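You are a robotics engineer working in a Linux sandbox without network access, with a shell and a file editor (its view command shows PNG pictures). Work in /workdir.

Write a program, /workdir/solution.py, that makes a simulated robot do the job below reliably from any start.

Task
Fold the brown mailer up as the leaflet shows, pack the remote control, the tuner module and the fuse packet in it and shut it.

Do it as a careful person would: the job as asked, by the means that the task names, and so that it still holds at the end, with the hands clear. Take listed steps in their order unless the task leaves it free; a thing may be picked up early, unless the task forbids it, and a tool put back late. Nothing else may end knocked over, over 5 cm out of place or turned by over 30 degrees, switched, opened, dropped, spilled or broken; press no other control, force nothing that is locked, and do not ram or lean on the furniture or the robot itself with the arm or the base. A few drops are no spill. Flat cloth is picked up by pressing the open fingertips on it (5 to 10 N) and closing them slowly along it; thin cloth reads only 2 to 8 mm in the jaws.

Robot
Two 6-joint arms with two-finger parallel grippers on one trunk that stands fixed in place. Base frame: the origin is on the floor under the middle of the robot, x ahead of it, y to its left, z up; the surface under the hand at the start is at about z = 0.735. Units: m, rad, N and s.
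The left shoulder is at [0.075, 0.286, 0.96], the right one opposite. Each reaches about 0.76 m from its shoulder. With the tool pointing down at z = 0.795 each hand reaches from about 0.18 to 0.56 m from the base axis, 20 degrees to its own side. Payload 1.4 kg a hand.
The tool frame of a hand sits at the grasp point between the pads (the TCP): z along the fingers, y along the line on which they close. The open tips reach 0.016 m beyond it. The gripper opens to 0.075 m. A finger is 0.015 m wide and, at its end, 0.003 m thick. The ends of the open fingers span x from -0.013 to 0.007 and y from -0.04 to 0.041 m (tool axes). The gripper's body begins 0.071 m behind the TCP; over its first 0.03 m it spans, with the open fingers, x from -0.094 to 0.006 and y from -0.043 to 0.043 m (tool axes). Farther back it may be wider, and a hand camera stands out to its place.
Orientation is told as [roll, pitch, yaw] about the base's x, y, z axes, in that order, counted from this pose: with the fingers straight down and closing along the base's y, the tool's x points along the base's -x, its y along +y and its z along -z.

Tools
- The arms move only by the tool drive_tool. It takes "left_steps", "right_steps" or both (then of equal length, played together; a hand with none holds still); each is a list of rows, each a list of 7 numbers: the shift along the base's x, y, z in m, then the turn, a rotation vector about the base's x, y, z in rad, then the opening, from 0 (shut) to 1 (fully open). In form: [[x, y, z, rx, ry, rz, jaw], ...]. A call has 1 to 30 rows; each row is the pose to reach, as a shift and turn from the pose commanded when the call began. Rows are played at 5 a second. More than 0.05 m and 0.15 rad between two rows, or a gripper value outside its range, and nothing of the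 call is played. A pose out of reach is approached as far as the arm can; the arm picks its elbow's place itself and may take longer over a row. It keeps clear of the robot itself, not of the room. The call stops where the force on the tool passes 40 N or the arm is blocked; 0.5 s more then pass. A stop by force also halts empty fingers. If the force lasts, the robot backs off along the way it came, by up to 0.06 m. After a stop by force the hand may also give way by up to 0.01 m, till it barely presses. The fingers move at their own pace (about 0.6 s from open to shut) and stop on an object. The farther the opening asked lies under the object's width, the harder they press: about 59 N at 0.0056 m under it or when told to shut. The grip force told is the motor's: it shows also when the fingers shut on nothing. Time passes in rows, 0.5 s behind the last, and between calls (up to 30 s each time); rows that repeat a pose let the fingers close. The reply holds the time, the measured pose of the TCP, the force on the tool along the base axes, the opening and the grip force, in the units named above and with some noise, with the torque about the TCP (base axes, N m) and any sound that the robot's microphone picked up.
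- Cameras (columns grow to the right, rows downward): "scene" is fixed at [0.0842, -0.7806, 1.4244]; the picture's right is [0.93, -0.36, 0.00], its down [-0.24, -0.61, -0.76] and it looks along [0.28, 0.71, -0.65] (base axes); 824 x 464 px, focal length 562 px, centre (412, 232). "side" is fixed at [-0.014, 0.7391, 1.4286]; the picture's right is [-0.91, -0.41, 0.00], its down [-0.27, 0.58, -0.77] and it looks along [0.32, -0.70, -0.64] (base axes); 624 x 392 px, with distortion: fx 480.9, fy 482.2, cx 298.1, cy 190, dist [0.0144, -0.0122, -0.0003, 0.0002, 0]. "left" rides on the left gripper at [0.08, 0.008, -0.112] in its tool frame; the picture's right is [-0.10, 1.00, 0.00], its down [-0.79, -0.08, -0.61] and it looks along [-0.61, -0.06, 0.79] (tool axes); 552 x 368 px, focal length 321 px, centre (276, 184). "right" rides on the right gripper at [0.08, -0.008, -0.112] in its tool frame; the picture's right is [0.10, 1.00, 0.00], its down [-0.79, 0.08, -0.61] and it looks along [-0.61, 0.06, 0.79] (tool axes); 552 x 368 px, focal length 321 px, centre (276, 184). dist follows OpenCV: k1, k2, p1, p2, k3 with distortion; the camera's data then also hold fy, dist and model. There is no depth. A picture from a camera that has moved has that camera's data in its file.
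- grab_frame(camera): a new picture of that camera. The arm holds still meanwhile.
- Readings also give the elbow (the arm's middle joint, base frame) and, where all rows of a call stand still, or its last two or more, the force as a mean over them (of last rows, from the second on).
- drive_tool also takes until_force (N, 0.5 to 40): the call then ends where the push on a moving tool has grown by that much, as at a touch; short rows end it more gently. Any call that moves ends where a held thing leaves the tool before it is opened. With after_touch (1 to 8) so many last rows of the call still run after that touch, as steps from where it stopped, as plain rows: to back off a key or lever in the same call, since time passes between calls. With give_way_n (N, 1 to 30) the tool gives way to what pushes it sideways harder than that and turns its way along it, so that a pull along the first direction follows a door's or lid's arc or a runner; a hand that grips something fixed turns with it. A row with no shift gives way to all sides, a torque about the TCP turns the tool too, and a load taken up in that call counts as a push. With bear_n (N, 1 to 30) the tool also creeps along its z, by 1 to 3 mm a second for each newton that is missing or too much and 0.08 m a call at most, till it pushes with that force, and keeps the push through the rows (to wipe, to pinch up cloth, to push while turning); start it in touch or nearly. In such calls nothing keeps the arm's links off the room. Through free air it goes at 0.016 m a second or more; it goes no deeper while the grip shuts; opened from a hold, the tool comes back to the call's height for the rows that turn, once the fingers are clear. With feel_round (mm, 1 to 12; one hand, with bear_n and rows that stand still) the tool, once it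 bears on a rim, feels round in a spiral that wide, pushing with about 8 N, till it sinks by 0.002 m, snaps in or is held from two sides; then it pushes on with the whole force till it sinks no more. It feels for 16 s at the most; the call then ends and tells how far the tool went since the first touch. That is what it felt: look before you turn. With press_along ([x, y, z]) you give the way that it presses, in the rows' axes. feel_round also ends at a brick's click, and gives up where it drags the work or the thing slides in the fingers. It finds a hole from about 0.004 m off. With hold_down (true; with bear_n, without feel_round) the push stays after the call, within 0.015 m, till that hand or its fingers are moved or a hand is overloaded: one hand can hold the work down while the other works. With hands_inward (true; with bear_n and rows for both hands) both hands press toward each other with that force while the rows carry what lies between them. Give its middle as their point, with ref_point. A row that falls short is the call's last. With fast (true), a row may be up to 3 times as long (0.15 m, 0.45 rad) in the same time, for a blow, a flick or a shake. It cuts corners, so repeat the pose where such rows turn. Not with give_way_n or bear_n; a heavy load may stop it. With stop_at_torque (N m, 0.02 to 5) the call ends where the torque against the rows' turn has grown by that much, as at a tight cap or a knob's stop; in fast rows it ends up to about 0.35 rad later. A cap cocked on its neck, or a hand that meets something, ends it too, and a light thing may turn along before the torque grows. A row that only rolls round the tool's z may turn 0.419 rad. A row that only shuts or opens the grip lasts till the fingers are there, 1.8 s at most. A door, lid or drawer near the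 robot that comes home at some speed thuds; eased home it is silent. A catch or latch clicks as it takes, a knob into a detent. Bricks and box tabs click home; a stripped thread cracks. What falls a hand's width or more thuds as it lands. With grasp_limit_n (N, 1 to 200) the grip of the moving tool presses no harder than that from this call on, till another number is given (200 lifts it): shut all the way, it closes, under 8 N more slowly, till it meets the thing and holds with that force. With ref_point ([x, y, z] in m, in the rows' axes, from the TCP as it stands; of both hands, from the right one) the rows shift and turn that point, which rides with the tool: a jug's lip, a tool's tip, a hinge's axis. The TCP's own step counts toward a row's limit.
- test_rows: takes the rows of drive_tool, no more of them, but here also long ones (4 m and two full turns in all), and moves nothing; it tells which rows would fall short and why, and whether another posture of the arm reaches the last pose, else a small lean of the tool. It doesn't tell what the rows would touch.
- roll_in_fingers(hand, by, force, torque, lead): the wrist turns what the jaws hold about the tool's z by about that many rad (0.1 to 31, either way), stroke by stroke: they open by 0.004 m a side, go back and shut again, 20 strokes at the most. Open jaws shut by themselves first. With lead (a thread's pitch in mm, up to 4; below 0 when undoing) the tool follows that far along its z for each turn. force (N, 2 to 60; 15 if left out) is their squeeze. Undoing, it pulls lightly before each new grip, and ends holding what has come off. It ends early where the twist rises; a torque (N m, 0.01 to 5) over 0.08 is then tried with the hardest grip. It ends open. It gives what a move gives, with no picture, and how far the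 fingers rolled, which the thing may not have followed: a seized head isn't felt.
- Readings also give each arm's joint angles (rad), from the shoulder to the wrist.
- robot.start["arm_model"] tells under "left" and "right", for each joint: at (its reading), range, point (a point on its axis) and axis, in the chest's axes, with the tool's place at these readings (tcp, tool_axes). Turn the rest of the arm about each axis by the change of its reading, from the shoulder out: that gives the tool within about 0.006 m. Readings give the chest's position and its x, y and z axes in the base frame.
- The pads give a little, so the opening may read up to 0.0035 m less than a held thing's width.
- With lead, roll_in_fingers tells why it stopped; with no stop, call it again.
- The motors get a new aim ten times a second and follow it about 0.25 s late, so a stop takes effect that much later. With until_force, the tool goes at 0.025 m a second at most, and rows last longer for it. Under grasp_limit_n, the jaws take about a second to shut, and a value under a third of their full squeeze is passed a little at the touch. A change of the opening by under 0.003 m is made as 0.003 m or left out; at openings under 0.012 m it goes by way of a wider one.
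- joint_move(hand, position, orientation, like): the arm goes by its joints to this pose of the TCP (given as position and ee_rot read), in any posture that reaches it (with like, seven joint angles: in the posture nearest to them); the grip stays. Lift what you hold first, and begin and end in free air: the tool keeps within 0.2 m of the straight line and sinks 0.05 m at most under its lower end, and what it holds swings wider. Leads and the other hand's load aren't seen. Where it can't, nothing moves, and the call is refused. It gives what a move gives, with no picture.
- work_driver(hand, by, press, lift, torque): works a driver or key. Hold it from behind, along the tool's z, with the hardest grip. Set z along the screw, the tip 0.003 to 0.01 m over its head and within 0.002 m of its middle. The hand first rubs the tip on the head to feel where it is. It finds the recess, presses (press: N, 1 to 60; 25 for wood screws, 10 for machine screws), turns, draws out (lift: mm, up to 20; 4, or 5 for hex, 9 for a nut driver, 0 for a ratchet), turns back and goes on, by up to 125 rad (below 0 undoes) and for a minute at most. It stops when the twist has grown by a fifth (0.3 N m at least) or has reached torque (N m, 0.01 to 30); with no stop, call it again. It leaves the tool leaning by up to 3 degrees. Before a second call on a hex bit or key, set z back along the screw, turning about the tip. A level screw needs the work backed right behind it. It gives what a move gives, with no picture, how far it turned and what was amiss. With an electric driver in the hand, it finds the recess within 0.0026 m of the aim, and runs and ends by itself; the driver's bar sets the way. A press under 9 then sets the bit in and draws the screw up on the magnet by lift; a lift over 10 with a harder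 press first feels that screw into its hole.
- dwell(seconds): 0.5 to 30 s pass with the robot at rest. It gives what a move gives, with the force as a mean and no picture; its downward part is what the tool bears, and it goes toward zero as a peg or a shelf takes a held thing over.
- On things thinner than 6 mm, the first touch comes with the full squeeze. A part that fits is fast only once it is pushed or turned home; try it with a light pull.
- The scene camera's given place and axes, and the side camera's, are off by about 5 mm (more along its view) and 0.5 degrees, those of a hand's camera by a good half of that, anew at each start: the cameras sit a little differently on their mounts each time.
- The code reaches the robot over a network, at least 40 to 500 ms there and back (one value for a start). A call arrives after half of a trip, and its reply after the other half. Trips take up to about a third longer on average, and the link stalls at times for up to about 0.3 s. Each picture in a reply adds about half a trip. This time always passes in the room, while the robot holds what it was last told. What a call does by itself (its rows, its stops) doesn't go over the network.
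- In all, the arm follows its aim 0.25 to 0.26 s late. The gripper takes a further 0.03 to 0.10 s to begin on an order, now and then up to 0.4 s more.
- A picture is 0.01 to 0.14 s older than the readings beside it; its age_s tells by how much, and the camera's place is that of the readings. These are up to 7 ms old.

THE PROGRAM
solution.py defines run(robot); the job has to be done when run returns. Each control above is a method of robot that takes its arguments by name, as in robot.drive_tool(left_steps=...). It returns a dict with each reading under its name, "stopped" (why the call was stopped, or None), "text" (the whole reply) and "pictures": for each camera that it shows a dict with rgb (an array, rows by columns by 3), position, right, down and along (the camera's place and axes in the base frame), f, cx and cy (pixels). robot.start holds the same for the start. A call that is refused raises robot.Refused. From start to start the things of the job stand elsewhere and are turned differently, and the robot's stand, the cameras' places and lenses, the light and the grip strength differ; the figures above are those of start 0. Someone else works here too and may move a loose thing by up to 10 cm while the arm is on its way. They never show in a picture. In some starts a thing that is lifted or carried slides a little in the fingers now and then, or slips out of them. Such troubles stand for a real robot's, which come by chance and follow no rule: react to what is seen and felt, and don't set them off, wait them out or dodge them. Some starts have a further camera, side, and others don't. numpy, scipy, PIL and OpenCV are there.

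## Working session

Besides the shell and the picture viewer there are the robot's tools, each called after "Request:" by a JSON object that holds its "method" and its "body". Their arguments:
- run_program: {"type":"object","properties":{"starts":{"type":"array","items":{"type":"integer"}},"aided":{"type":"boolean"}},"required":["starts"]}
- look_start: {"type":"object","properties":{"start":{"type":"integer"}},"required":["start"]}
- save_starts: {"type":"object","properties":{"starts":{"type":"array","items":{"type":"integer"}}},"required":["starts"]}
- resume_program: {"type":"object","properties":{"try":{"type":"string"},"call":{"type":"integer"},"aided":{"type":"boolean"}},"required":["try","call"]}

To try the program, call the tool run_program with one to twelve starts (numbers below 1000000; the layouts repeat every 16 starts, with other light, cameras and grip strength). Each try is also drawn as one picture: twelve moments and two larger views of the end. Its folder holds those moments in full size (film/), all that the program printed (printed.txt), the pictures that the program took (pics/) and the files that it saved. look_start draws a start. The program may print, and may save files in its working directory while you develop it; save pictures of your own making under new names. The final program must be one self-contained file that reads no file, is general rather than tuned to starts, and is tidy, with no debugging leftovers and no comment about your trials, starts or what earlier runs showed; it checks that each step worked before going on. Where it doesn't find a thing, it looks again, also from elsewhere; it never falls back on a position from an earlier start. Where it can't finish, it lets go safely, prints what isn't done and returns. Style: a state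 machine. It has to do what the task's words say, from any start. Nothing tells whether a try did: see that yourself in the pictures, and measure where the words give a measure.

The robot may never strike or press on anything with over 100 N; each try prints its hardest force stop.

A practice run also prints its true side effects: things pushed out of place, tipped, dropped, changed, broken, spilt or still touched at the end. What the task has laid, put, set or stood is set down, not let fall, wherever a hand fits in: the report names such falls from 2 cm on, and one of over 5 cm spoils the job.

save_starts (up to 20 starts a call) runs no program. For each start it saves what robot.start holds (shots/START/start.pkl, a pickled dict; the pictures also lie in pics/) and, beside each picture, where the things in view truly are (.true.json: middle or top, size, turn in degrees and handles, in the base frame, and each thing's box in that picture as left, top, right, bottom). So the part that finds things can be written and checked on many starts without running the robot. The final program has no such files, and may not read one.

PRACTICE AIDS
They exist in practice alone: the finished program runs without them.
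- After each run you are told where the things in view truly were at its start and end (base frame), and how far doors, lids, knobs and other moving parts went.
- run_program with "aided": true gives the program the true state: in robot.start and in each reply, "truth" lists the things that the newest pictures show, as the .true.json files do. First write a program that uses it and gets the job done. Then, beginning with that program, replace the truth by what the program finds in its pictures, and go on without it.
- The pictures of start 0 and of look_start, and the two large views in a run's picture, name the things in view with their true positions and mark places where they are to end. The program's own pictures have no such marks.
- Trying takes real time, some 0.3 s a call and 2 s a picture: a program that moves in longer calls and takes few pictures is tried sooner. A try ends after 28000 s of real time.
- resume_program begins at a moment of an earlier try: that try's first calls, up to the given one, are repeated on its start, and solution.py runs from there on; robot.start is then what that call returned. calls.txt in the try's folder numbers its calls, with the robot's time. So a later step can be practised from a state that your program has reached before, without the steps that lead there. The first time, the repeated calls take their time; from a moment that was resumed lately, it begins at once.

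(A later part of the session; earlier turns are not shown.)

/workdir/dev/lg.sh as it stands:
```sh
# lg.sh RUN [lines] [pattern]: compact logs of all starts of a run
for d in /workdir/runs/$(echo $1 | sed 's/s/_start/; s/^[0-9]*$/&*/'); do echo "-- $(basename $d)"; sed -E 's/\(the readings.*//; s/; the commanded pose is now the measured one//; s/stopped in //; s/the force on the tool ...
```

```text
truly, parts that move: brown mailer left front ear turns from 90 (shut) to 0 (open) degrees: -0 at the start, -1.3 to 171.5 on the way, 89.5 at the end; brown mailer right front ear turns from 90 (shut) to 0 (open) degrees: -0 at the start, -1.3 to 172 on the way, 89.5 at the end; brown mailer front wall turns from 90 (shut) to 0 (open) degrees: 0 at the start, 0 to 134.8 on the way, 89.5 at the end; brown mailer right wall top turns from 90 (shut) to 0 (open) degrees: -0 at the start, -0 to 90.6 on the way, 88.3 at the end; brown mailer right outer wall turns from 90 (shut) to 0 (open) degrees: 0 at the start, 0 to 90.4 on the way, 89.6 at the end; brown mailer left outer wall turns from 90 (shut) to 0 (open) degrees: 0 at the start, -0.3 to 90.4 on the way, 89.6 at the end; brown mailer right inner wall turns from 90 (shut) to 0 (open) degrees: -0 at the start, -0 to 123.3 on the way, 91.1 at the end; brown mailer left wall top turns from 90 (shut) to 0 (open) degrees: -0 at the start, -0 to 91.2 on the way, 88.7 at the end

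start 35: the program ran to its end; ended at 621 s after 407 calls; force stops 3, the hardest at 40 N; side effects: none; picture: runs/033_start35/film.png
truly, at the start (base frame, m): brown mailer middle [0.362, 0.1, 0.747], turned -90.0 degrees; remote control middle [0.403, 0.491, 0.754], turned 94.0 degrees; brown mailer inside top [0.366, 0.1, 0.749], turned -90.0 degrees; tuner module middle [0.561, -0.256, 0.754], turned 95.0 degrees; fuse packet middle [0.282, -0.236, 0.754], turned 47.0 degrees; brown mailer left outer wall middle [0.362, 0.234, 0.747], turned to 0.0 degrees (shut 90.0, open 0.0); brown mailer right inner wall middle [0.362, -0.111, 0.747], turned to -0.0 degrees (shut 90.0, open 0.0); brown mailer right wall top middle [0.362, -0.073, 0.747], turned to -0.0 degrees (shut 90.0, open 0.0); brown mailer left front ear middle [0.271, 0.22, 0.747], turned to -0.0 degrees (shut 90.0, open 0.0); brown mailer left wall top middle [0.362, 0.273, 0.747], turned to -0.0 degrees (shut 90.0, open 0.0); brown mailer right outer wall middle [0.362, -0.034, 0.747], turned to 0.0 degrees (shut 90.0, open 0.0); brown mailer right front ear middle [0.271, -0.02, 0.747], turned to -0.0 degrees (shut 90.0, open 0.0); brown mailer left inner wall middle [0.362, 0.311, 0.747], turned to -0.0 degrees (shut 90.0, open 0.0); brown mailer left back ear middle [0.453, 0.22, 0.747], turned to 0.0 degrees (shut 90.0, open 0.0); brown mailer front wall middle [0.27, 0.1, 0.747], turned to 0.0 degrees (shut 90.0, open 0.0); brown mailer back wall middle [0.454, 0.1, 0.747], turned to -0.0 degrees (shut 90.0, open 0.0)
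truly, at the end (base frame, m): brown mailer middle [0.406, 0.008, 0.747], turned -90.0 degrees; tuner module middle [0.409, 0.006, 0.773], turned -180.0 degrees; fuse packet middle [0.283, -0.236, 0.754], turned 47.0 degrees; brown mailer left lid wing middle [0.465, 0.121, 0.873], turned to 0.1 degrees (shut 90.0, open 0.0); brown mailer right lid wing middle [0.464, -0.106, 0.873], turned to -0.5 degrees (shut 90.0, open 0.0); brown mailer right wall top middle [0.406, -0.087, 0.819], turned to 88.2 degrees (shut 90.0, open 0.0); brown mailer left wall top middle [0.407, 0.104, 0.819], turned to 89.9 degrees (shut 90.0, open 0.0); brown mailer right outer wall middle [0.406, -0.09, 0.783], turned to 89.6 degrees (shut 90.0, open 0.0); brown mailer left outer wall middle [0.407, 0.107, 0.783], turned to 89.6 degrees (shut 90.0, open 0.0); brown mailer right inner wall middle [0.406, -0.083, 0.784], turned to 91.2 degrees (shut 90.0, open 0.0); brown mailer left inner wall middle [0.407, 0.1, 0.784], turned to 89.5 degrees (shut 90.0, open 0.0); brown mailer right back ear middle [0.437, -0.087, 0.782], turned to 89.5 degrees (shut 90.0, open 0.0); brown mailer left back ear middle [0.439, 0.103, 0.782], turned to 89.5 degrees (shut 90.0, open 0.0); brown mailer tuck flap middle [0.465, 0.008, 0.96], turned to -0.0 degrees (shut 90.0, open 0.0); black work board middle [0.443, 0.1, 0.74], turned -90.0 degrees; brown mailer lid middle [0.464, 0.008, 0.873], turned to -0.1 degrees (shut 90.0, open 0.0)
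truly, parts that move: brown mailer left outer wall turns from 90 (shut) to 0 (open) degrees: 0 at the start, 0 to 90.4 on the way, 89.6 at the end; brown mailer right inner wall turns from 90 (shut) to 0 (open) degrees: -0 at the start, -0 to 121.6 on the way, 91.2 at the end; brown mailer right wall top turns from 90 (shut) to 0 (open) degrees: -0 at the start, -0 to 90.1 on the way, 88.2 at the end; brown mailer left front ear turns from 90 (shut) to 0 (open) degrees: -0 at the start, -1.5 to 172 on the way, 89.5 at the end; brown mailer left wall top turns from 90 (shut) to 0 (open) degrees: -0 at the start, -0 to 90.9 on the way, 89.9 at the end; brown mailer right outer wall turns from 90 (shut) to 0 (open) degrees: 0 at the start, 0 to 90.2 on the way, 89.6 at the end; brown mailer right front ear turns from 90 (shut) to 0 (open) degrees: -0 at the start, -1.5 to 172 on the way, 89.5 at the end; brown mailer left inner wall turns from 90 (shut) to 0 (open) degrees: -0 at the start, -0 to 123.5 on the way, 89.5 at the end

start 36: the program ran to its end; ended at 634 s after 357 calls; force stops 0; side effects: none; picture: runs/033_start36/film.png
truly, at the start (base frame, m): brown mailer middle [0.317, -0.02, 0.747], turned -90.0 degrees; remote control middle [0.407, 0.367, 0.754], turned -4.0 degrees; brown mailer inside top [0.321, -0.02, 0.749], turned -90.0 degrees; tuner module middle [0.477, -0.262, 0.754], turned 171.0 degrees; fuse packet middle [0.402, -0.429, 0.754], turned 85.0 degrees; brown mailer left front ear middle [0.226, 0.1, 0.747], turned to -0.0 degrees (shut 90.0, open 0.0); brown mailer front wall middle [0.225, -0.02, 0.747], turned to 0.0 degrees (shut 90.0, open 0.0); brown mailer left outer wall middle [0.317, 0.114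, 0.747], turned to 0.0 degrees (shut 90.0, open 0.0); brown mailer left wall top middle [0.317, 0.153, 0.747], turned to -0.0 degrees (shut 90.0, open 0.0); brown mailer left back ear middle [0.408, 0.1, 0.747], turned to 0.0 degrees (shut 90.0, open 0.0); brown mailer right outer wall middle [0.317, -0.154, 0.747], turned to 0.0 degrees (shut 90.0, open 0.0); brown mailer left inner wall middle [0.317, 0.191, 0.747], turned to -0.0 degrees (shut 90.0, open 0.0); brown mailer back wall middle [0.409, -0.02, 0.747], turned to -0.0 degrees (shut 90.0, open 0.0); black work board middle [0.397, -0.02, 0.74], turned -90.0 degrees; brown mailer right wall top middle [0.317, -0.193, 0.747], turned to -0.0 degrees (shut 90.0, open 0.0); brown mailer right front ear middle [0.226, -0.14, 0.747], turned to -0.0 degrees (shut 90.0, open 0.0)
truly, at the end (base frame, m): brown mailer middle [0.418, -0.019, 0.747], turned -90.0 degrees; remote control middle [0.428, -0.011, 0.757], turned 179.0 degrees; tuner module middle [0.422, -0.019, 0.773], turned 0.0 degrees; fuse packet middle [0.427, -0.018, 0.789], turned 180.0 degrees; brown mailer right lid wing middle [0.45, -0.105, 0.874], turned to 91.6 degrees (shut 90.0, open 0.0); brown mailer left lid wing middle [0.449, 0.067, 0.874], turned to 91.1 degrees (shut 90.0, open 0.0); brown mailer right wall top middle [0.418, -0.115, 0.819], turned to 89.3 degrees (shut 90.0, open 0.0); brown mailer left wall top middle [0.417, 0.076, 0.819], turned to 88.9 degrees (shut 90.0, open 0.0); brown mailer right outer wall middle [0.418, -0.118, 0.783], turned to 89.6 degrees (shut 90.0, open 0.0); brown mailer left outer wall middle [0.417, 0.079, 0.783], turned to 89.6 degrees (shut 90.0, open 0.0); brown mailer right inner wall middle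 [0.418, -0.111, 0.784], turned to 90.1 degrees (shut 90.0, open 0.0); brown mailer left inner wall middle [0.417, 0.072, 0.784], turned to 90.5 degrees (shut 90.0, open 0.0); brown mailer tuck flap middle [0.46, -0.019, 0.955], turned to 33.3 degrees (shut 90.0, open 0.0); brown mailer lid middle [0.476, -0.019, 0.873], turned to -0.7 degrees (shut 90.0, open 0.0); brown mailer front wall middle [0.361, -0.02, 0.783], turned to 89.5 degrees (shut 90.0, open 0.0); brown mailer back wall middle [0.474, -0.019, 0.783], turned to 89.5 degrees (shut 90.0, open 0.0)
truly, parts that move: brown mailer left front ear turns from 90 (shut) to 0 (open) degrees: -0 at the start, -1.7 to 172 on the way, 89.5 at the end; brown mailer front wall turns from 90 (shut) to 0 (open) degrees: 0 at the start, 0 to 135.4 on the way, 89.5 at the end; brown mailer left outer wall turns from 90 (shut) to 0 (open) degrees: 0 at the start, 0 to 90.3 on the way, 89.6 at the end; brown mailer left wall top turns from 90 (shut) to 0 (open) degrees: -0 at the start, -0 to 90.5 on the way, 88.9 at the end; brown mailer left back ear turns from 90 (shut) to 0 (open) degrees: 0 at the start, 0 to 172 on the way, 89.5 at the end; brown mailer right outer wall turns from 90 (shut) to 0 (open) degrees: 0 at the start, 0 to 90.4 on the way, 89.6 at the end; brown mailer left inner wall turns from 90 (shut) to 0 (open) degrees: -0 at the start, -0 to 123 on the way, 90.5 at the end; brown mailer back wall turns from 90 (shut) to 0 (open) degrees: -0 at the start, -0.2 to 89.8 on the way, 89.5 at the end

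start 37: the program ran to its end; ended at 562 s after 325 calls; force stops 0; side effects: none; picture: runs/033_start37/film.png
truly, at the start (base frame, m): brown mailer middle [0.417, -0.02, 0.747], turned -90.0 degrees; remote control middle [0.424, 0.367, 0.754], turned -68.0 degrees; brown mailer inside top [0.421, -0.02, 0.749], turned -90.0 degrees; tuner module middle [0.599, -0.338, 0.754], turned 10.0 degrees; fuse packet middle [0.553, -0.439, 0.754], turned 62.0 degrees; brown mailer left front ear middle [0.326, 0.1, 0.747], turned to -0.0 degrees (shut 90.0, open 0.0); brown mailer left outer wall middle [0.417, 0.114, 0.747], turned to 0.0 degrees (shut 90.0, open 0.0); brown mailer left wall top middle [0.417, 0.153, 0.747], turned to -0.0 degrees (shut 90.0, open 0.0); brown mailer front wall middle [0.325, -0.02, 0.747], turned to 0.0 degrees (shut 90.0, open 0.0); brown mailer left inner wall middle [0.417, 0.191, 0.747], turned to -0.0 degrees (shut 90.0, open 0.0); brown mailer left back ear middle [0.508, 0.1, 0.747], turned to 0.0 degrees (shut 90.0, open 0.0); black work board middle [0.497, -0.02, 0.74], turned -90.0 degrees; brown mailer back wall middle [0.509, -0.02, 0.747], turned to -0.0 degrees (shut 90.0, open 0.0); brown mailer right front ear middle [0.326, -0.14, 0.747], turned to -0.0 degrees (shut 90.0, open 0.0); brown mailer right outer wall middle [0.417, -0.154, 0.747], turned to 0.0 degrees (shut 90.0, open 0.0); brown mailer left lid wing middle [0.599, 0.093, 0.747], turned to 0.0 degrees (shut 90.0, open 0.0)
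truly, at the end (base frame, m): brown mailer middle [0.399, -0.022, 0.747], turned -91.0 degrees; brown mailer right wall top middle [0.398, -0.118, 0.819], turned to 88.1 degrees (shut 90.0, open 0.0); brown mailer left wall top middle [0.401, 0.073, 0.819], turned to 87.7 degrees (shut 90.0, open 0.0); brown mailer right outer wall middle [0.398, -0.121, 0.783], turned to 89.6 degrees (shut 90.0, open 0.0); brown mailer left outer wall middle [0.401, 0.076, 0.783], turned to 89.6 degrees (shut 90.0, open 0.0); brown mailer right lid wing middle [0.399, -0.109, 0.79], turned to 90.9 degrees (shut 90.0, open 0.0); brown mailer right inner wall middle [0.398, -0.114, 0.784], turned to 91.4 degrees (shut 90.0, open 0.0); brown mailer left inner wall middle [0.401, 0.069, 0.784], turned to 91.7 degrees (shut 90.0, open 0.0); brown mailer lid middle [0.399, -0.022, 0.816], turned to 91.3 degrees (shut 90.0, open 0.0); brown mailer front wall middle [0.342, -0.021, 0.783], turned to 89.3 degrees (shut 90.0, open 0.0); brown mailer back wall middle [0.455, -0.023, 0.783], turned to 91.1 degrees (shut 90.0, open 0.0); black work board middle [0.497, -0.02, 0.74], turned -90.0 degrees
truly, parts that move: brown mailer left front ear turns from 90 (shut) to 0 (open) degrees: -0 at the start, -1.2 to 172 on the way, 89.5 at the end; brown mailer left outer wall turns from 90 (shut) to 0 (open) degrees: 0 at the start, -0.3 to 90.4 on the way, 89.6 at the end; brown mailer left wall top turns from 90 (shut) to 0 (open) degrees: -0 at the start, -0 to 90 on the way, 87.7 at the end; brown mailer front wall turns from 90 (shut) to 0 (open) degrees: 0 at the start, 0 to 134.7 on the way, 89.3 at the end; brown mailer left inner wall turns from 90 (shut) to 0 (open) degrees: -0 at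 the start, -0 to 124.2 on the way, 91.7 at the end; brown mailer left back ear turns from 90 (shut) to 0 (open) degrees: 0 at the start, 0 to 172 on the way, 89.5 at the end; brown mailer back wall turns from 90 (shut) to 0 (open) degrees: -0 at the start, -0.3 to 91.1 on the way, 91.1 at the end; brown mailer right front ear turns from 90 (shut) to 0 (open) degrees: -0 at the start, -1.2 to 172 on the way, 89.5 at the end

start 38: the program ran to its end; ended at 721 s after 338 calls; force stops 0; side effects: none; picture: runs/033_start38/film.png
truly, at the start (base frame, m): brown mailer middle [0.31, -0.045, 0.747], turned -91.0 degrees; remote control middle [0.323, 0.356, 0.754], turned -44.0 degrees; brown mailer inside top [0.314, -0.045, 0.749], turned -91.0 degrees; tuner module middle [0.469, -0.282, 0.754], turned -169.0 degrees; fuse packet middle [0.266, -0.371, 0.754], turned -103.0 degrees; brown mailer right inner wall middle [0.307, -0.256, 0.747], turned to -0.0 degrees (shut 90.0, open 0.0); brown mailer right wall top middle [0.307, -0.218, 0.747], turned to -0.0 degrees (shut 90.0, open 0.0); brown mailer left outer wall middle [0.312, 0.089, 0.747], turned to 0.0 degrees (shut 90.0, open 0.0); brown mailer left front ear middle [0.221, 0.077, 0.747], turned to -0.0 degrees (shut 90.0, open 0.0); brown mailer right outer wall middle [0.308, -0.179, 0.747], turned to 0.0 degrees (shut 90.0, open 0.0); brown mailer left wall top middle [0.313, 0.128, 0.747], turned to -0.0 degrees (shut 90.0, open 0.0); brown mailer right back ear middle [0.399, -0.167, 0.747], turned to 0.0 degrees (shut 90.0, open 0.0); brown mailer left inner wall middle [0.313, 0.166, 0.747], turned to -0.0 degrees (shut 90.0, open 0.0); brown mailer front wall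 middle [0.218, -0.044, 0.747], turned to 0.0 degrees (shut 90.0, open 0.0); brown mailer left back ear middle [0.402, 0.074, 0.747], turned to 0.0 degrees (shut 90.0, open 0.0); brown mailer right front ear middle [0.217, -0.164, 0.747], turned to -0.0 degrees (shut 90.0, open 0.0)
truly, at the end (base frame, m): brown mailer middle [0.401, -0.015, 0.747], turned -93.0 degrees; remote control middle [0.409, -0.01, 0.757], turned 177.0 degrees; tuner module middle [0.405, -0.023, 0.773], turned 178.0 degrees; fuse packet middle [0.409, -0.019, 0.789], turned -4.0 degrees; brown mailer right lid wing middle [0.408, -0.102, 0.862], turned to 91.7 degrees (shut 90.0, open 0.0); brown mailer tuck flap middle [0.395, -0.015, 0.942], turned to 34.8 degrees (shut 90.0, open 0.0); brown mailer lid middle [0.438, -0.017, 0.871], turned to 17.4 degrees (shut 90.0, open 0.0); brown mailer left lid wing middle [0.419, 0.07, 0.862], turned to 91.6 degrees (shut 90.0, open 0.0); brown mailer right wall top middle [0.395, -0.11, 0.819], turned to 88.4 degrees (shut 90.0, open 0.0); brown mailer left wall top middle [0.406, 0.08, 0.819], turned to 88.1 degrees (shut 90.0, open 0.0); brown mailer left front ear middle [0.375, 0.082, 0.782], turned to 89.5 degrees (shut 90.0, open 0.0); brown mailer left outer wall middle [0.406, 0.083, 0.783], turned to 89.6 degrees (shut 90.0, open 0.0); brown mailer right outer wall middle [0.395, -0.113, 0.783], turned to 89.6 degrees (shut 90.0, open 0.0); brown mailer right inner wall middle [0.395, -0.106, 0.784], turned to 91.0 degrees (shut 90.0, open 0.0); brown mailer left inner wall middle [0.406, 0.076, 0.784], turned to 91.3 degrees (shut 90.0, open 0.0); brown mailer back wall middle [0.456, -0.018, 0.783], turned to 91.1 degrees (shut 90.0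, open 0.0)
truly, parts that move: brown mailer right inner wall turns from 90 (shut) to 0 (open) degrees: -0 at the start, -0 to 124 on the way, 91 at the end; brown mailer right wall top turns from 90 (shut) to 0 (open) degrees: -0 at the start, -0 to 90.7 on the way, 88.4 at the end; brown mailer left outer wall turns from 90 (shut) to 0 (open) degrees: 0 at the start, 0 to 90.4 on the way, 89.6 at the end; brown mailer left front ear turns from 90 (shut) to 0 (open) degrees: -0 at the start, -3.1 to 172 on the way, 89.5 at the end; brown mailer right outer wall turns from 90 (shut) to 0 (open) degrees: 0 at the start, -0.2 to 90.4 on the way, 89.6 at the end; brown mailer left wall top turns from 90 (shut) to 0 (open) degrees: -0 at the start, -0 to 90.5 on the way, 88.1 at the end; brown mailer right back ear turns from 90 (shut) to 0 (open) degrees: 0 at the start, 0 to 171.9 on the way, 89.5 at the end; brown mailer left inner wall turns from 90 (shut) to 0 (open) degrees: -0 at the start, -0 to 124 on the way, 91.3 at the end

start 39: the program ran to its end; ended at 668 s after 331 calls; force stops 0; side effects: none; picture: runs/033_start39/film.png
truly, at the start (base frame, m): brown mailer middle [0.412, -0.028, 0.747], turned -90.0 degrees; remote control middle [0.399, 0.334, 0.754], turned 65.0 degrees; brown mailer inside top [0.416, -0.028, 0.749], turned -90.0 degrees; tuner module middle [0.544, -0.389, 0.754], turned 32.0 degrees; fuse packet middle [0.38, -0.353, 0.754], turned -96.0 degrees; brown mailer left front ear middle [0.321, 0.092, 0.747], turned to -0.0 degrees (shut 90.0, open 0.0); brown mailer right front ear middle [0.322, -0.148, 0.747], turned to -0.0 degrees (shut 90.0, open 0.0); brown mailer right wall top middle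 [0.412, -0.2, 0.747], turned to -0.0 degrees (shut 90.0, open 0.0); brown mailer right inner wall middle [0.412, -0.239, 0.747], turned to -0.0 degrees (shut 90.0, open 0.0); brown mailer right outer wall middle [0.412, -0.162, 0.747], turned to 0.0 degrees (shut 90.0, open 0.0); brown mailer front wall middle [0.32, -0.028, 0.747], turned to 0.0 degrees (shut 90.0, open 0.0); brown mailer left outer wall middle [0.412, 0.106, 0.747], turned to 0.0 degrees (shut 90.0, open 0.0); brown mailer left wall top middle [0.412, 0.145, 0.747], turned to -0.0 degrees (shut 90.0, open 0.0); brown mailer right back ear middle [0.503, -0.148, 0.747], turned to 0.0 degrees (shut 90.0, open 0.0); brown mailer left inner wall middle [0.412, 0.184, 0.747], turned to -0.0 degrees (shut 90.0, open 0.0); brown mailer left back ear middle [0.503, 0.093, 0.747], turned to 0.0 degrees (shut 90.0, open 0.0)
truly, at the end (base frame, m): brown mailer middle [0.391, -0.029, 0.747], turned -88.0 degrees; brown mailer right wall top middle [0.395, -0.124, 0.819], turned to 88.5 degrees (shut 90.0, open 0.0); brown mailer left wall top middle [0.387, 0.066, 0.819], turned to 88.5 degrees (shut 90.0, open 0.0); brown mailer right outer wall middle [0.395, -0.127, 0.783], turned to 89.6 degrees (shut 90.0, open 0.0); brown mailer left outer wall middle [0.387, 0.07, 0.783], turned to 89.6 degrees (shut 90.0, open 0.0); brown mailer right inner wall middle [0.395, -0.12, 0.784], turned to 90.9 degrees (shut 90.0, open 0.0); brown mailer left lid wing middle [0.389, 0.058, 0.79], turned to 89.7 degrees (shut 90.0, open 0.0); brown mailer left inner wall middle [0.388, 0.063, 0.784], turned to 90.9 degrees (shut 90.0, open 0.0); brown mailer lid middle [0.391, -0.029, 0.816], turned to 91.3 degrees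 (shut 90.0, open 0.0); brown mailer front wall middle [0.334, -0.031, 0.783], turned to 89.3 degrees (shut 90.0, open 0.0); brown mailer back wall middle [0.447, -0.026, 0.783], turned to 91.1 degrees (shut 90.0, open 0.0); black work board middle [0.492, -0.028, 0.74], turned -90.0 degrees
truly, parts that move: brown mailer left front ear turns from 90 (shut) to 0 (open) degrees: -0 at the start, -1.8 to 171.9 on the way, 89.5 at the end; brown mailer right front ear turns from 90 (shut) to 0 (open) degrees: -0 at the start, -1.8 to 172 on the way, 89.5 at the end; brown mailer right wall top turns from 90 (shut) to 0 (open) degrees: -0 at the start, -0 to 90.4 on the way, 88.5 at the end; brown mailer right inner wall turns from 90 (shut) to 0 (open) degrees: -0 at the start, -0 to 122.7 on the way, 90.9 at the end; brown mailer right outer wall turns from 90 (shut) to 0 (open) degrees: 0 at the start, 0 to 90.3 on the way, 89.6 at the end; brown mailer front wall turns from 90 (shut) to 0 (open) degrees: 0 at the start, 0 to 135.4 on the way, 89.3 at the end; brown mailer left outer wall turns from 90 (shut) to 0 (open) degrees: 0 at the start, -0.1 to 90.4 on the way, 89.6 at the end; brown mailer left wall top turns from 90 (shut) to 0 (open) degrees: -0 at the start, -0 to 89.9 on the way, 88.5 at the end

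start 40: the program ran to its end; ended at 613 s after 332 calls; force stops 0; side effects: none; picture: runs/033_start40/film.png
truly, at the start (base frame, m): brown mailer middle [0.36, 0.005, 0.747], turned -90.0 degrees; remote control middle [0.419, 0.387, 0.754], turned -159.0 degrees; brown mailer inside top [0.364, 0.005, 0.749], turned -90.0 degrees; tuner module middle [0.575, -0.282, 0.754], turned 179.0 degrees; fuse packet middle [0.358, -0.346, 0.754], turned -142.0 degrees; brown mailer left outer wall middle [0.359, 0.139, 0.747], turned to 0.0 degrees (shut 90.0, open 0.0); brown mailer left front ear middle [0.269, 0.124, 0.747], turned to -0.0 degrees (shut 90.0, open 0.0); brown mailer left wall top middle [0.359, 0.178, 0.747], turned to -0.0 degrees (shut 90.0, open 0.0); brown mailer front wall middle [0.269, 0.004, 0.747], turned to 0.0 degrees (shut 90.0, open 0.0); brown mailer left inner wall middle [0.359, 0.216, 0.747], turned to -0.0 degrees (shut 90.0, open 0.0); brown mailer left back ear middle [0.45, 0.125, 0.747], turned to 0.0 degrees (shut 90.0, open 0.0); brown mailer right inner wall middle [0.362, -0.206, 0.747], turned to -0.0 degrees (shut 90.0, open 0.0); brown mailer right wall top middle [0.362, -0.168, 0.747], turned to -0.0 degrees (shut 90.0, open 0.0); black work board middle [0.44, 0.005, 0.74], turned -90.0 degrees; brown mailer back wall middle [0.453, 0.005, 0.747], turned to -0.0 degrees (shut 90.0, open 0.0); brown mailer right outer wall middle [0.361, -0.129, 0.747], turned to 0.0 degrees (shut 90.0, open 0.0)
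truly, at the end (base frame, m): brown mailer middle [0.41, 0.006, 0.747], turned -92.0 degrees; remote control middle [0.418, 0.005, 0.757], turned 177.0 degrees; tuner module middle [0.418, 0.029, 0.773], turned -3.0 degrees; fuse packet middle [0.418, 0.002, 0.789], turned -3.0 degrees; brown mailer left lid wing middle [0.423, 0.092, 0.858], turned to 89.9 degrees (shut 90.0, open 0.0); brown mailer tuck flap middle [0.396, 0.006, 0.937], turned to 34.2 degrees (shut 90.0, open 0.0); brown mailer lid middle [0.444, 0.005, 0.869], turned to 23.0 degrees (shut 90.0, open 0.0); brown mailer right lid wing middle [0.418, -0.081, 0.858], turned to 91.8 degrees (shut 90.0, open 0.0); brown mailer left wall top middle [0.413, 0.101, 0.819], turned to 88.8 degrees (shut 90.0, open 0.0); brown mailer right wall top middle [0.407, -0.09, 0.819], turned to 88.0 degrees (shut 90.0, open 0.0); brown mailer right outer wall middle [0.407, -0.093, 0.783], turned to 89.6 degrees (shut 90.0, open 0.0); brown mailer left outer wall middle [0.413, 0.104, 0.783], turned to 89.6 degrees (shut 90.0, open 0.0); brown mailer left inner wall middle [0.412, 0.097, 0.784], turned to 90.6 degrees (shut 90.0, open 0.0); brown mailer right inner wall middle [0.407, -0.086, 0.784], turned to 91.4 degrees (shut 90.0, open 0.0); brown mailer right back ear middle [0.438, -0.09, 0.782], turned to 89.5 degrees (shut 90.0, open 0.0); brown mailer back wall middle [0.466, 0.004, 0.783], turned to 90.1 degrees (shut 90.0, open 0.0)
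truly, parts that move: brown mailer left outer wall turns from 90 (shut) to 0 (open) degrees: 0 at the start, 0 to 90.4 on the way, 89.6 at the end; brown mailer left front ear turns from 90 (shut) to 0 (open) degrees: -0 at the start, -1.1 to 172 on the way, 89.5 at the end; brown mailer left wall top turns from 90 (shut) to 0 (open) degrees: -0 at the start, -0 to 91 on the way, 88.8 at the end; brown mailer front wall turns from 90 (shut) to 0 (open) degrees: 0 at the start, 0 to 134.9 on the way, 89.5 at the end; brown mailer left inner wall turns from 90 (shut) to 0 (open) degrees: -0 at the start, -0 to 123.6 on the way, 90.6 at the end; brown mailer left back ear turns from 90 (shut) to 0 (open) degrees: 0 at the start, 0 to 172 on the way, 89.5 at the end; brown mailer right inner wall turns from 90 (shut) to 0 (open) degrees: -0 at the start, -0 to 123.9 on the way, 91.4 at the end; brown mailer right wall top turns from 90 (shut) to 0 (open) degrees: -0 at the start, -0 to 90.3 on the way, 88 at the end

start 41: the program ran to its end; ended at 574 s after 329 calls; force stops 0; side effects: none; picture: runs/033_start41/film.png
truly, at the start (base frame, m): brown mailer middle [0.417, -0.02, 0.747], turned -90.0 degrees; remote control middle [0.446, 0.368, 0.754], turned -163.0 degrees; brown mailer inside top [0.421, -0.02, 0.749], turned -90.0 degrees; tuner module middle [0.62, -0.247, 0.754], turned -112.0 degrees; fuse packet middle [0.543, -0.434, 0.754], turned 12.0 degrees; brown mailer left front ear middle [0.326, 0.1, 0.747], turned to -0.0 degrees (shut 90.0, open 0.0); brown mailer right front ear middle [0.326, -0.14, 0.747], turned to -0.0 degrees (shut 90.0, open 0.0); brown mailer right inner wall middle [0.417, -0.231, 0.747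], turned to -0.0 degrees (shut 90.0, open 0.0); brown mailer right wall top middle [0.417, -0.193, 0.747], turned to -0.0 degrees (shut 90.0, open 0.0); brown mailer front wall middle [0.325, -0.02, 0.747], turned to 0.0 degrees (shut 90.0, open 0.0); brown mailer right outer wall middle [0.417, -0.154, 0.747], turned to 0.0 degrees (shut 90.0, open 0.0); brown mailer left outer wall middle [0.417, 0.114, 0.747], turned to 0.0 degrees (shut 90.0, open 0.0); brown mailer left wall top middle [0.417, 0.153, 0.747], turned to -0.0 degrees (shut 90.0, open 0.0); brown mailer right back ear middle [0.508, -0.14, 0.747], turned to 0.0 degrees (shut 90.0, open 0.0); brown mailer left inner wall middle [0.417, 0.191, 0.747], turned to -0.0 degrees (shut 90.0, open 0.0); brown mailer left back ear middle [0.508, 0.1, 0.747], turned to 0.0 degrees (shut 90.0, open 0.0)
truly, at the end (base frame, m): brown mailer middle [0.402, -0.023, 0.747], turned -91.0 degrees; remote control middle [0.409, -0.021, 0.757], turned 178.0 degrees; tuner module middle [0.404, -0.022, 0.773], turned -1.0 degrees; fuse packet middle [0.412, -0.028, 0.789], turned 177.0 degrees; brown mailer right lid wing middle [0.412, -0.111, 0.861], turned to 89.9 degrees (shut 90.0, open 0.0); brown mailer tuck flap middle [0.394, -0.023, 0.941], turned to 33.9 degrees (shut 90.0, open 0.0); brown mailer lid middle [0.438, -0.024, 0.87], turned to 18.6 degrees (shut 90.0, open 0.0); brown mailer right wall top middle [0.4, -0.119, 0.819], turned to 88.6 degrees (shut 90.0, open 0.0); brown mailer left lid wing middle [0.415, 0.063, 0.861], turned to 90.9 degrees (shut 90.0, open 0.0); brown mailer left wall top middle [0.403, 0.072, 0.819], turned to 89.1 degrees (shut 90.0, open 0.0); brown mailer left front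 ear middle [0.372, 0.072, 0.782], turned to 89.5 degrees (shut 90.0, open 0.0); brown mailer right outer wall middle [0.4, -0.122, 0.783], turned to 89.6 degrees (shut 90.0, open 0.0); brown mailer right inner wall middle [0.4, -0.115, 0.784], turned to 90.9 degrees (shut 90.0, open 0.0); brown mailer left outer wall middle [0.403, 0.075, 0.783], turned to 89.6 degrees (shut 90.0, open 0.0); brown mailer left inner wall middle [0.403, 0.068, 0.784], turned to 90.3 degrees (shut 90.0, open 0.0); brown mailer back wall middle [0.458, -0.024, 0.783], turned to 91.0 degrees (shut 90.0, open 0.0)
truly, parts that move: brown mailer left front ear turns from 90 (shut) to 0 (open) degrees: -0 at the start, -1.8 to 172 on the way, 89.5 at the end; brown mailer right front ear turns from 90 (shut) to 0 (open) degrees: -0 at the start, -1.8 to 172 on the way, 89.5 at the end; brown mailer right inner wall turns from 90 (shut) to 0 (open) degrees: -0 at the start, -0 to 123.3 on the way, 90.9 at the end; brown mailer right wall top turns from 90 (shut) to 0 (open) degrees: -0 at the start, -0.1 to 90.6 on the way, 88.6 at the end; brown mailer front wall turns from 90 (shut) to 0 (open) degrees: 0 at the start, 0 to 135.5 on the way, 89.5 at the end; brown mailer right outer wall turns from 90 (shut) to 0 (open) degrees: 0 at the start, 0 to 90.4 on the way, 89.6 at the end; brown mailer left outer wall turns from 90 (shut) to 0 (open) degrees: 0 at the start, 0 to 90.4 on the way, 89.6 at the end; brown mailer left wall top turns from 90 (shut) to 0 (open) degrees: -0 at the start, -0.1 to 91 on the way, 89.1 at the end
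```

```bash
cd /workdir/dev; sh lg.sh 033 12 'TROUBLE|END|CRASH|cal'
```

```text
-- 033_start32
25 cal [(5, 7), (5, 9)] ['scene', 'side']
613 END done
-- 033_start33
25 cal [(5, 6), (5, 7)] ['scene', 'side']
292 TROUBLE raising the front wall: the front wall does not come off the board ['front_up', 'front_wall']
606 TROUBLE packing the three things: the remote control is not squarely in the jaws ['pack', 'pick', 'check_held']
804 TROUBLE shutting the lid: the flap did not bend far enough ['shut', 'tuck']
806 TROUBLE shutting the lid: the right hand does not reach [ 0.457 -0.186  1.07 ] ['park', 'move', 'stretch']
809 TROUBLE shutting the lid: the right hand does not reach [ 0.457 -0.186  1.07 ] ['park', 'move', 'stretch']
811 TROUBLE shutting the lid: the right hand does not reach [ 0.457 -0.186  1.07 ] ['park', 'move', 'stretch']
811 END shut
-- 033_start34
26 cal [(5, 18), (5, 9)] ['scene', 'side']
226 TROUBLE raising the front wall: row 6 (right hand):  40 N 
778 TROUBLE shutting the lid: the flap did not bend far enough ['shut', 'tuck']
780 TROUBLE shutting the lid: the right hand does not reach [ 0.455 -0.185  1.07 ] ['park', 'move', 'stretch']
782 TROUBLE shutting the lid: the right hand does not reach [ 0.455 -0.185  1.07 ] ['park', 'move', 'stretch']
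785 TROUBLE shutting the lid: the right hand does not reach [ 0.455 -0.185  1.07 ] ['park', 'move', 'stretch']
785 END shut
-- 033_start35
22 cal [(5, 6), (5, 9)] ['scene', 'side']
536 TROUBLE packing the three things: the tuner module is not seen in the tray ['pack', 'straighten']
564 TROUBLE packing the three things: the tuner module is not seen in the tray ['pack', 'straighten']
592 TROUBLE packing the three things: the tuner module is not seen in the tray ['pack', 'straighten']
620 TROUBLE packing the three things: the tuner module is not seen in the tray ['pack', 'straighten']
620 END pack
-- 033_start36
22 cal [(5, 7), (5, 7)] ['scene', 'side']
510 TROUBLE packing the three things: the fuse packet is not squarely in the jaws ['pack', 'pick', 'check_held']
610 TROUBLE shutting the lid: the right hand does not reach [ 0.471 -0.148  0.984] ['shut', 'tuck', 'go']
618 TROUBLE shutting the lid: the right hand does not reach [ 0.472 -0.148  0.984] ['shut', 'tuck', 'go']
626 TROUBLE shutting the lid: the right hand does not reach [ 0.471 -0.148  0.984] ['shut', 'tuck', 'go']
633 TROUBLE shutting the lid: the right hand does not reach [ 0.472 -0.149  0.984] ['shut', 'tuck', 'go']
633 END shut
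-- 033_start37
21 cal [(5, 13), (5, 10)] ['scene', 'side']
562 END done
-- 033_start38
31 cal [(5, 8), (5, 12)] ['scene', 'side']
714 TROUBLE shutting the lid: the flap did not bend far enough ['shut', 'tuck']
716 TROUBLE shutting the lid: the right hand does not reach [ 0.452 -0.188  1.07 ] ['park', 'move', 'stretch']
718 TROUBLE shutting the lid: the right hand does not reach [ 0.452 -0.188  1.07 ] ['park', 'move', 'stretch']
720 TROUBLE shutting the lid: the right hand does not reach [ 0.452 -0.188  1.07 ] ['park', 'move', 'stretch']
720 END shut
-- 033_start39
28 cal [(5, 9), (5, 13)] ['scene', 'side']
668 END done
-- 033_start40
23 cal [(5, 8), (5, 15)] ['scene', 'side']
607 TROUBLE shutting the lid: the flap did not bend far enough ['shut', 'tuck']
609 TROUBLE shutting the lid: the left hand does not reach [0.47  0.169 1.07 ] ['park', 'move', 'stretch']
611 TROUBLE shutting the lid: the left hand does not reach [0.47  0.169 1.07 ] ['park', 'move', 'stretch']
613 TROUBLE shutting the lid: the left hand does not reach [0.47  0.169 1.07 ] ['park', 'move', 'stretch']
613 END shut
-- 033_start41
20 cal [(5, 8), (5, 8)] ['scene', 'side']
568 TROUBLE shutting the lid: the flap did not bend far enough ['shut', 'tuck']
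570 TROUBLE shutting the lid: the right hand does not reach [ 0.46  -0.182  1.07 ] ['park', 'move', 'stretch']
572 TROUBLE shutting the lid: the right hand does not reach [ 0.46  -0.182  1.07 ] ['park', 'move', 'stretch']
574 TROUBLE shutting the lid: the right hand does not reach [ 0.46  -0.182  1.07 ] ['park', 'move', 'stretch']
574 END shut
```

```bash
cd /workdir; ls; ls dev; wc -l dev/{kin,model,vis,fit,things,arm,ops,job}.py
```

```text
dev
m_scene.png
pics
runs
shots
solution.py
start0
t1.py
t2.py
v.png
v1.png
v2.png
all.sh
an.py
arm.py
ba.py
build.sh
cl.py
dbg.py
ds.py
dv.py
ed.py
em.py
em2.py
et.py
et2.py
ev.py
exp1.py
exp2.py
exp3.py
exp4.py
exp5.py
exp6.py
exp7.py
exp8.py
fake.py
film.py
fit.py
fit0.pkl
fit0.py
fit1.pkl
fr.py
frc.py
job.py
k1.py
kin.py
lg.sh
many.sh
mk.py
model.py
mos.png
mosaic.py
mot0.py
mv.py
old031
ops.py
pr.py
pv.py
real.py
runner.py
s1.py
s2.py
seq.py
st.py
stops.py
sur.py
tab.py
things.py
tips.py
tl.py
tr.py
tr2.py
tv.py
vis.py
  103 dev/kin.py
   46 dev/model.py
  184 dev/vis.py
  208 dev/fit.py
   48 dev/things.py
  290 dev/arm.py
  512 dev/ops.py
  206 dev/job.py
 1597 total
```

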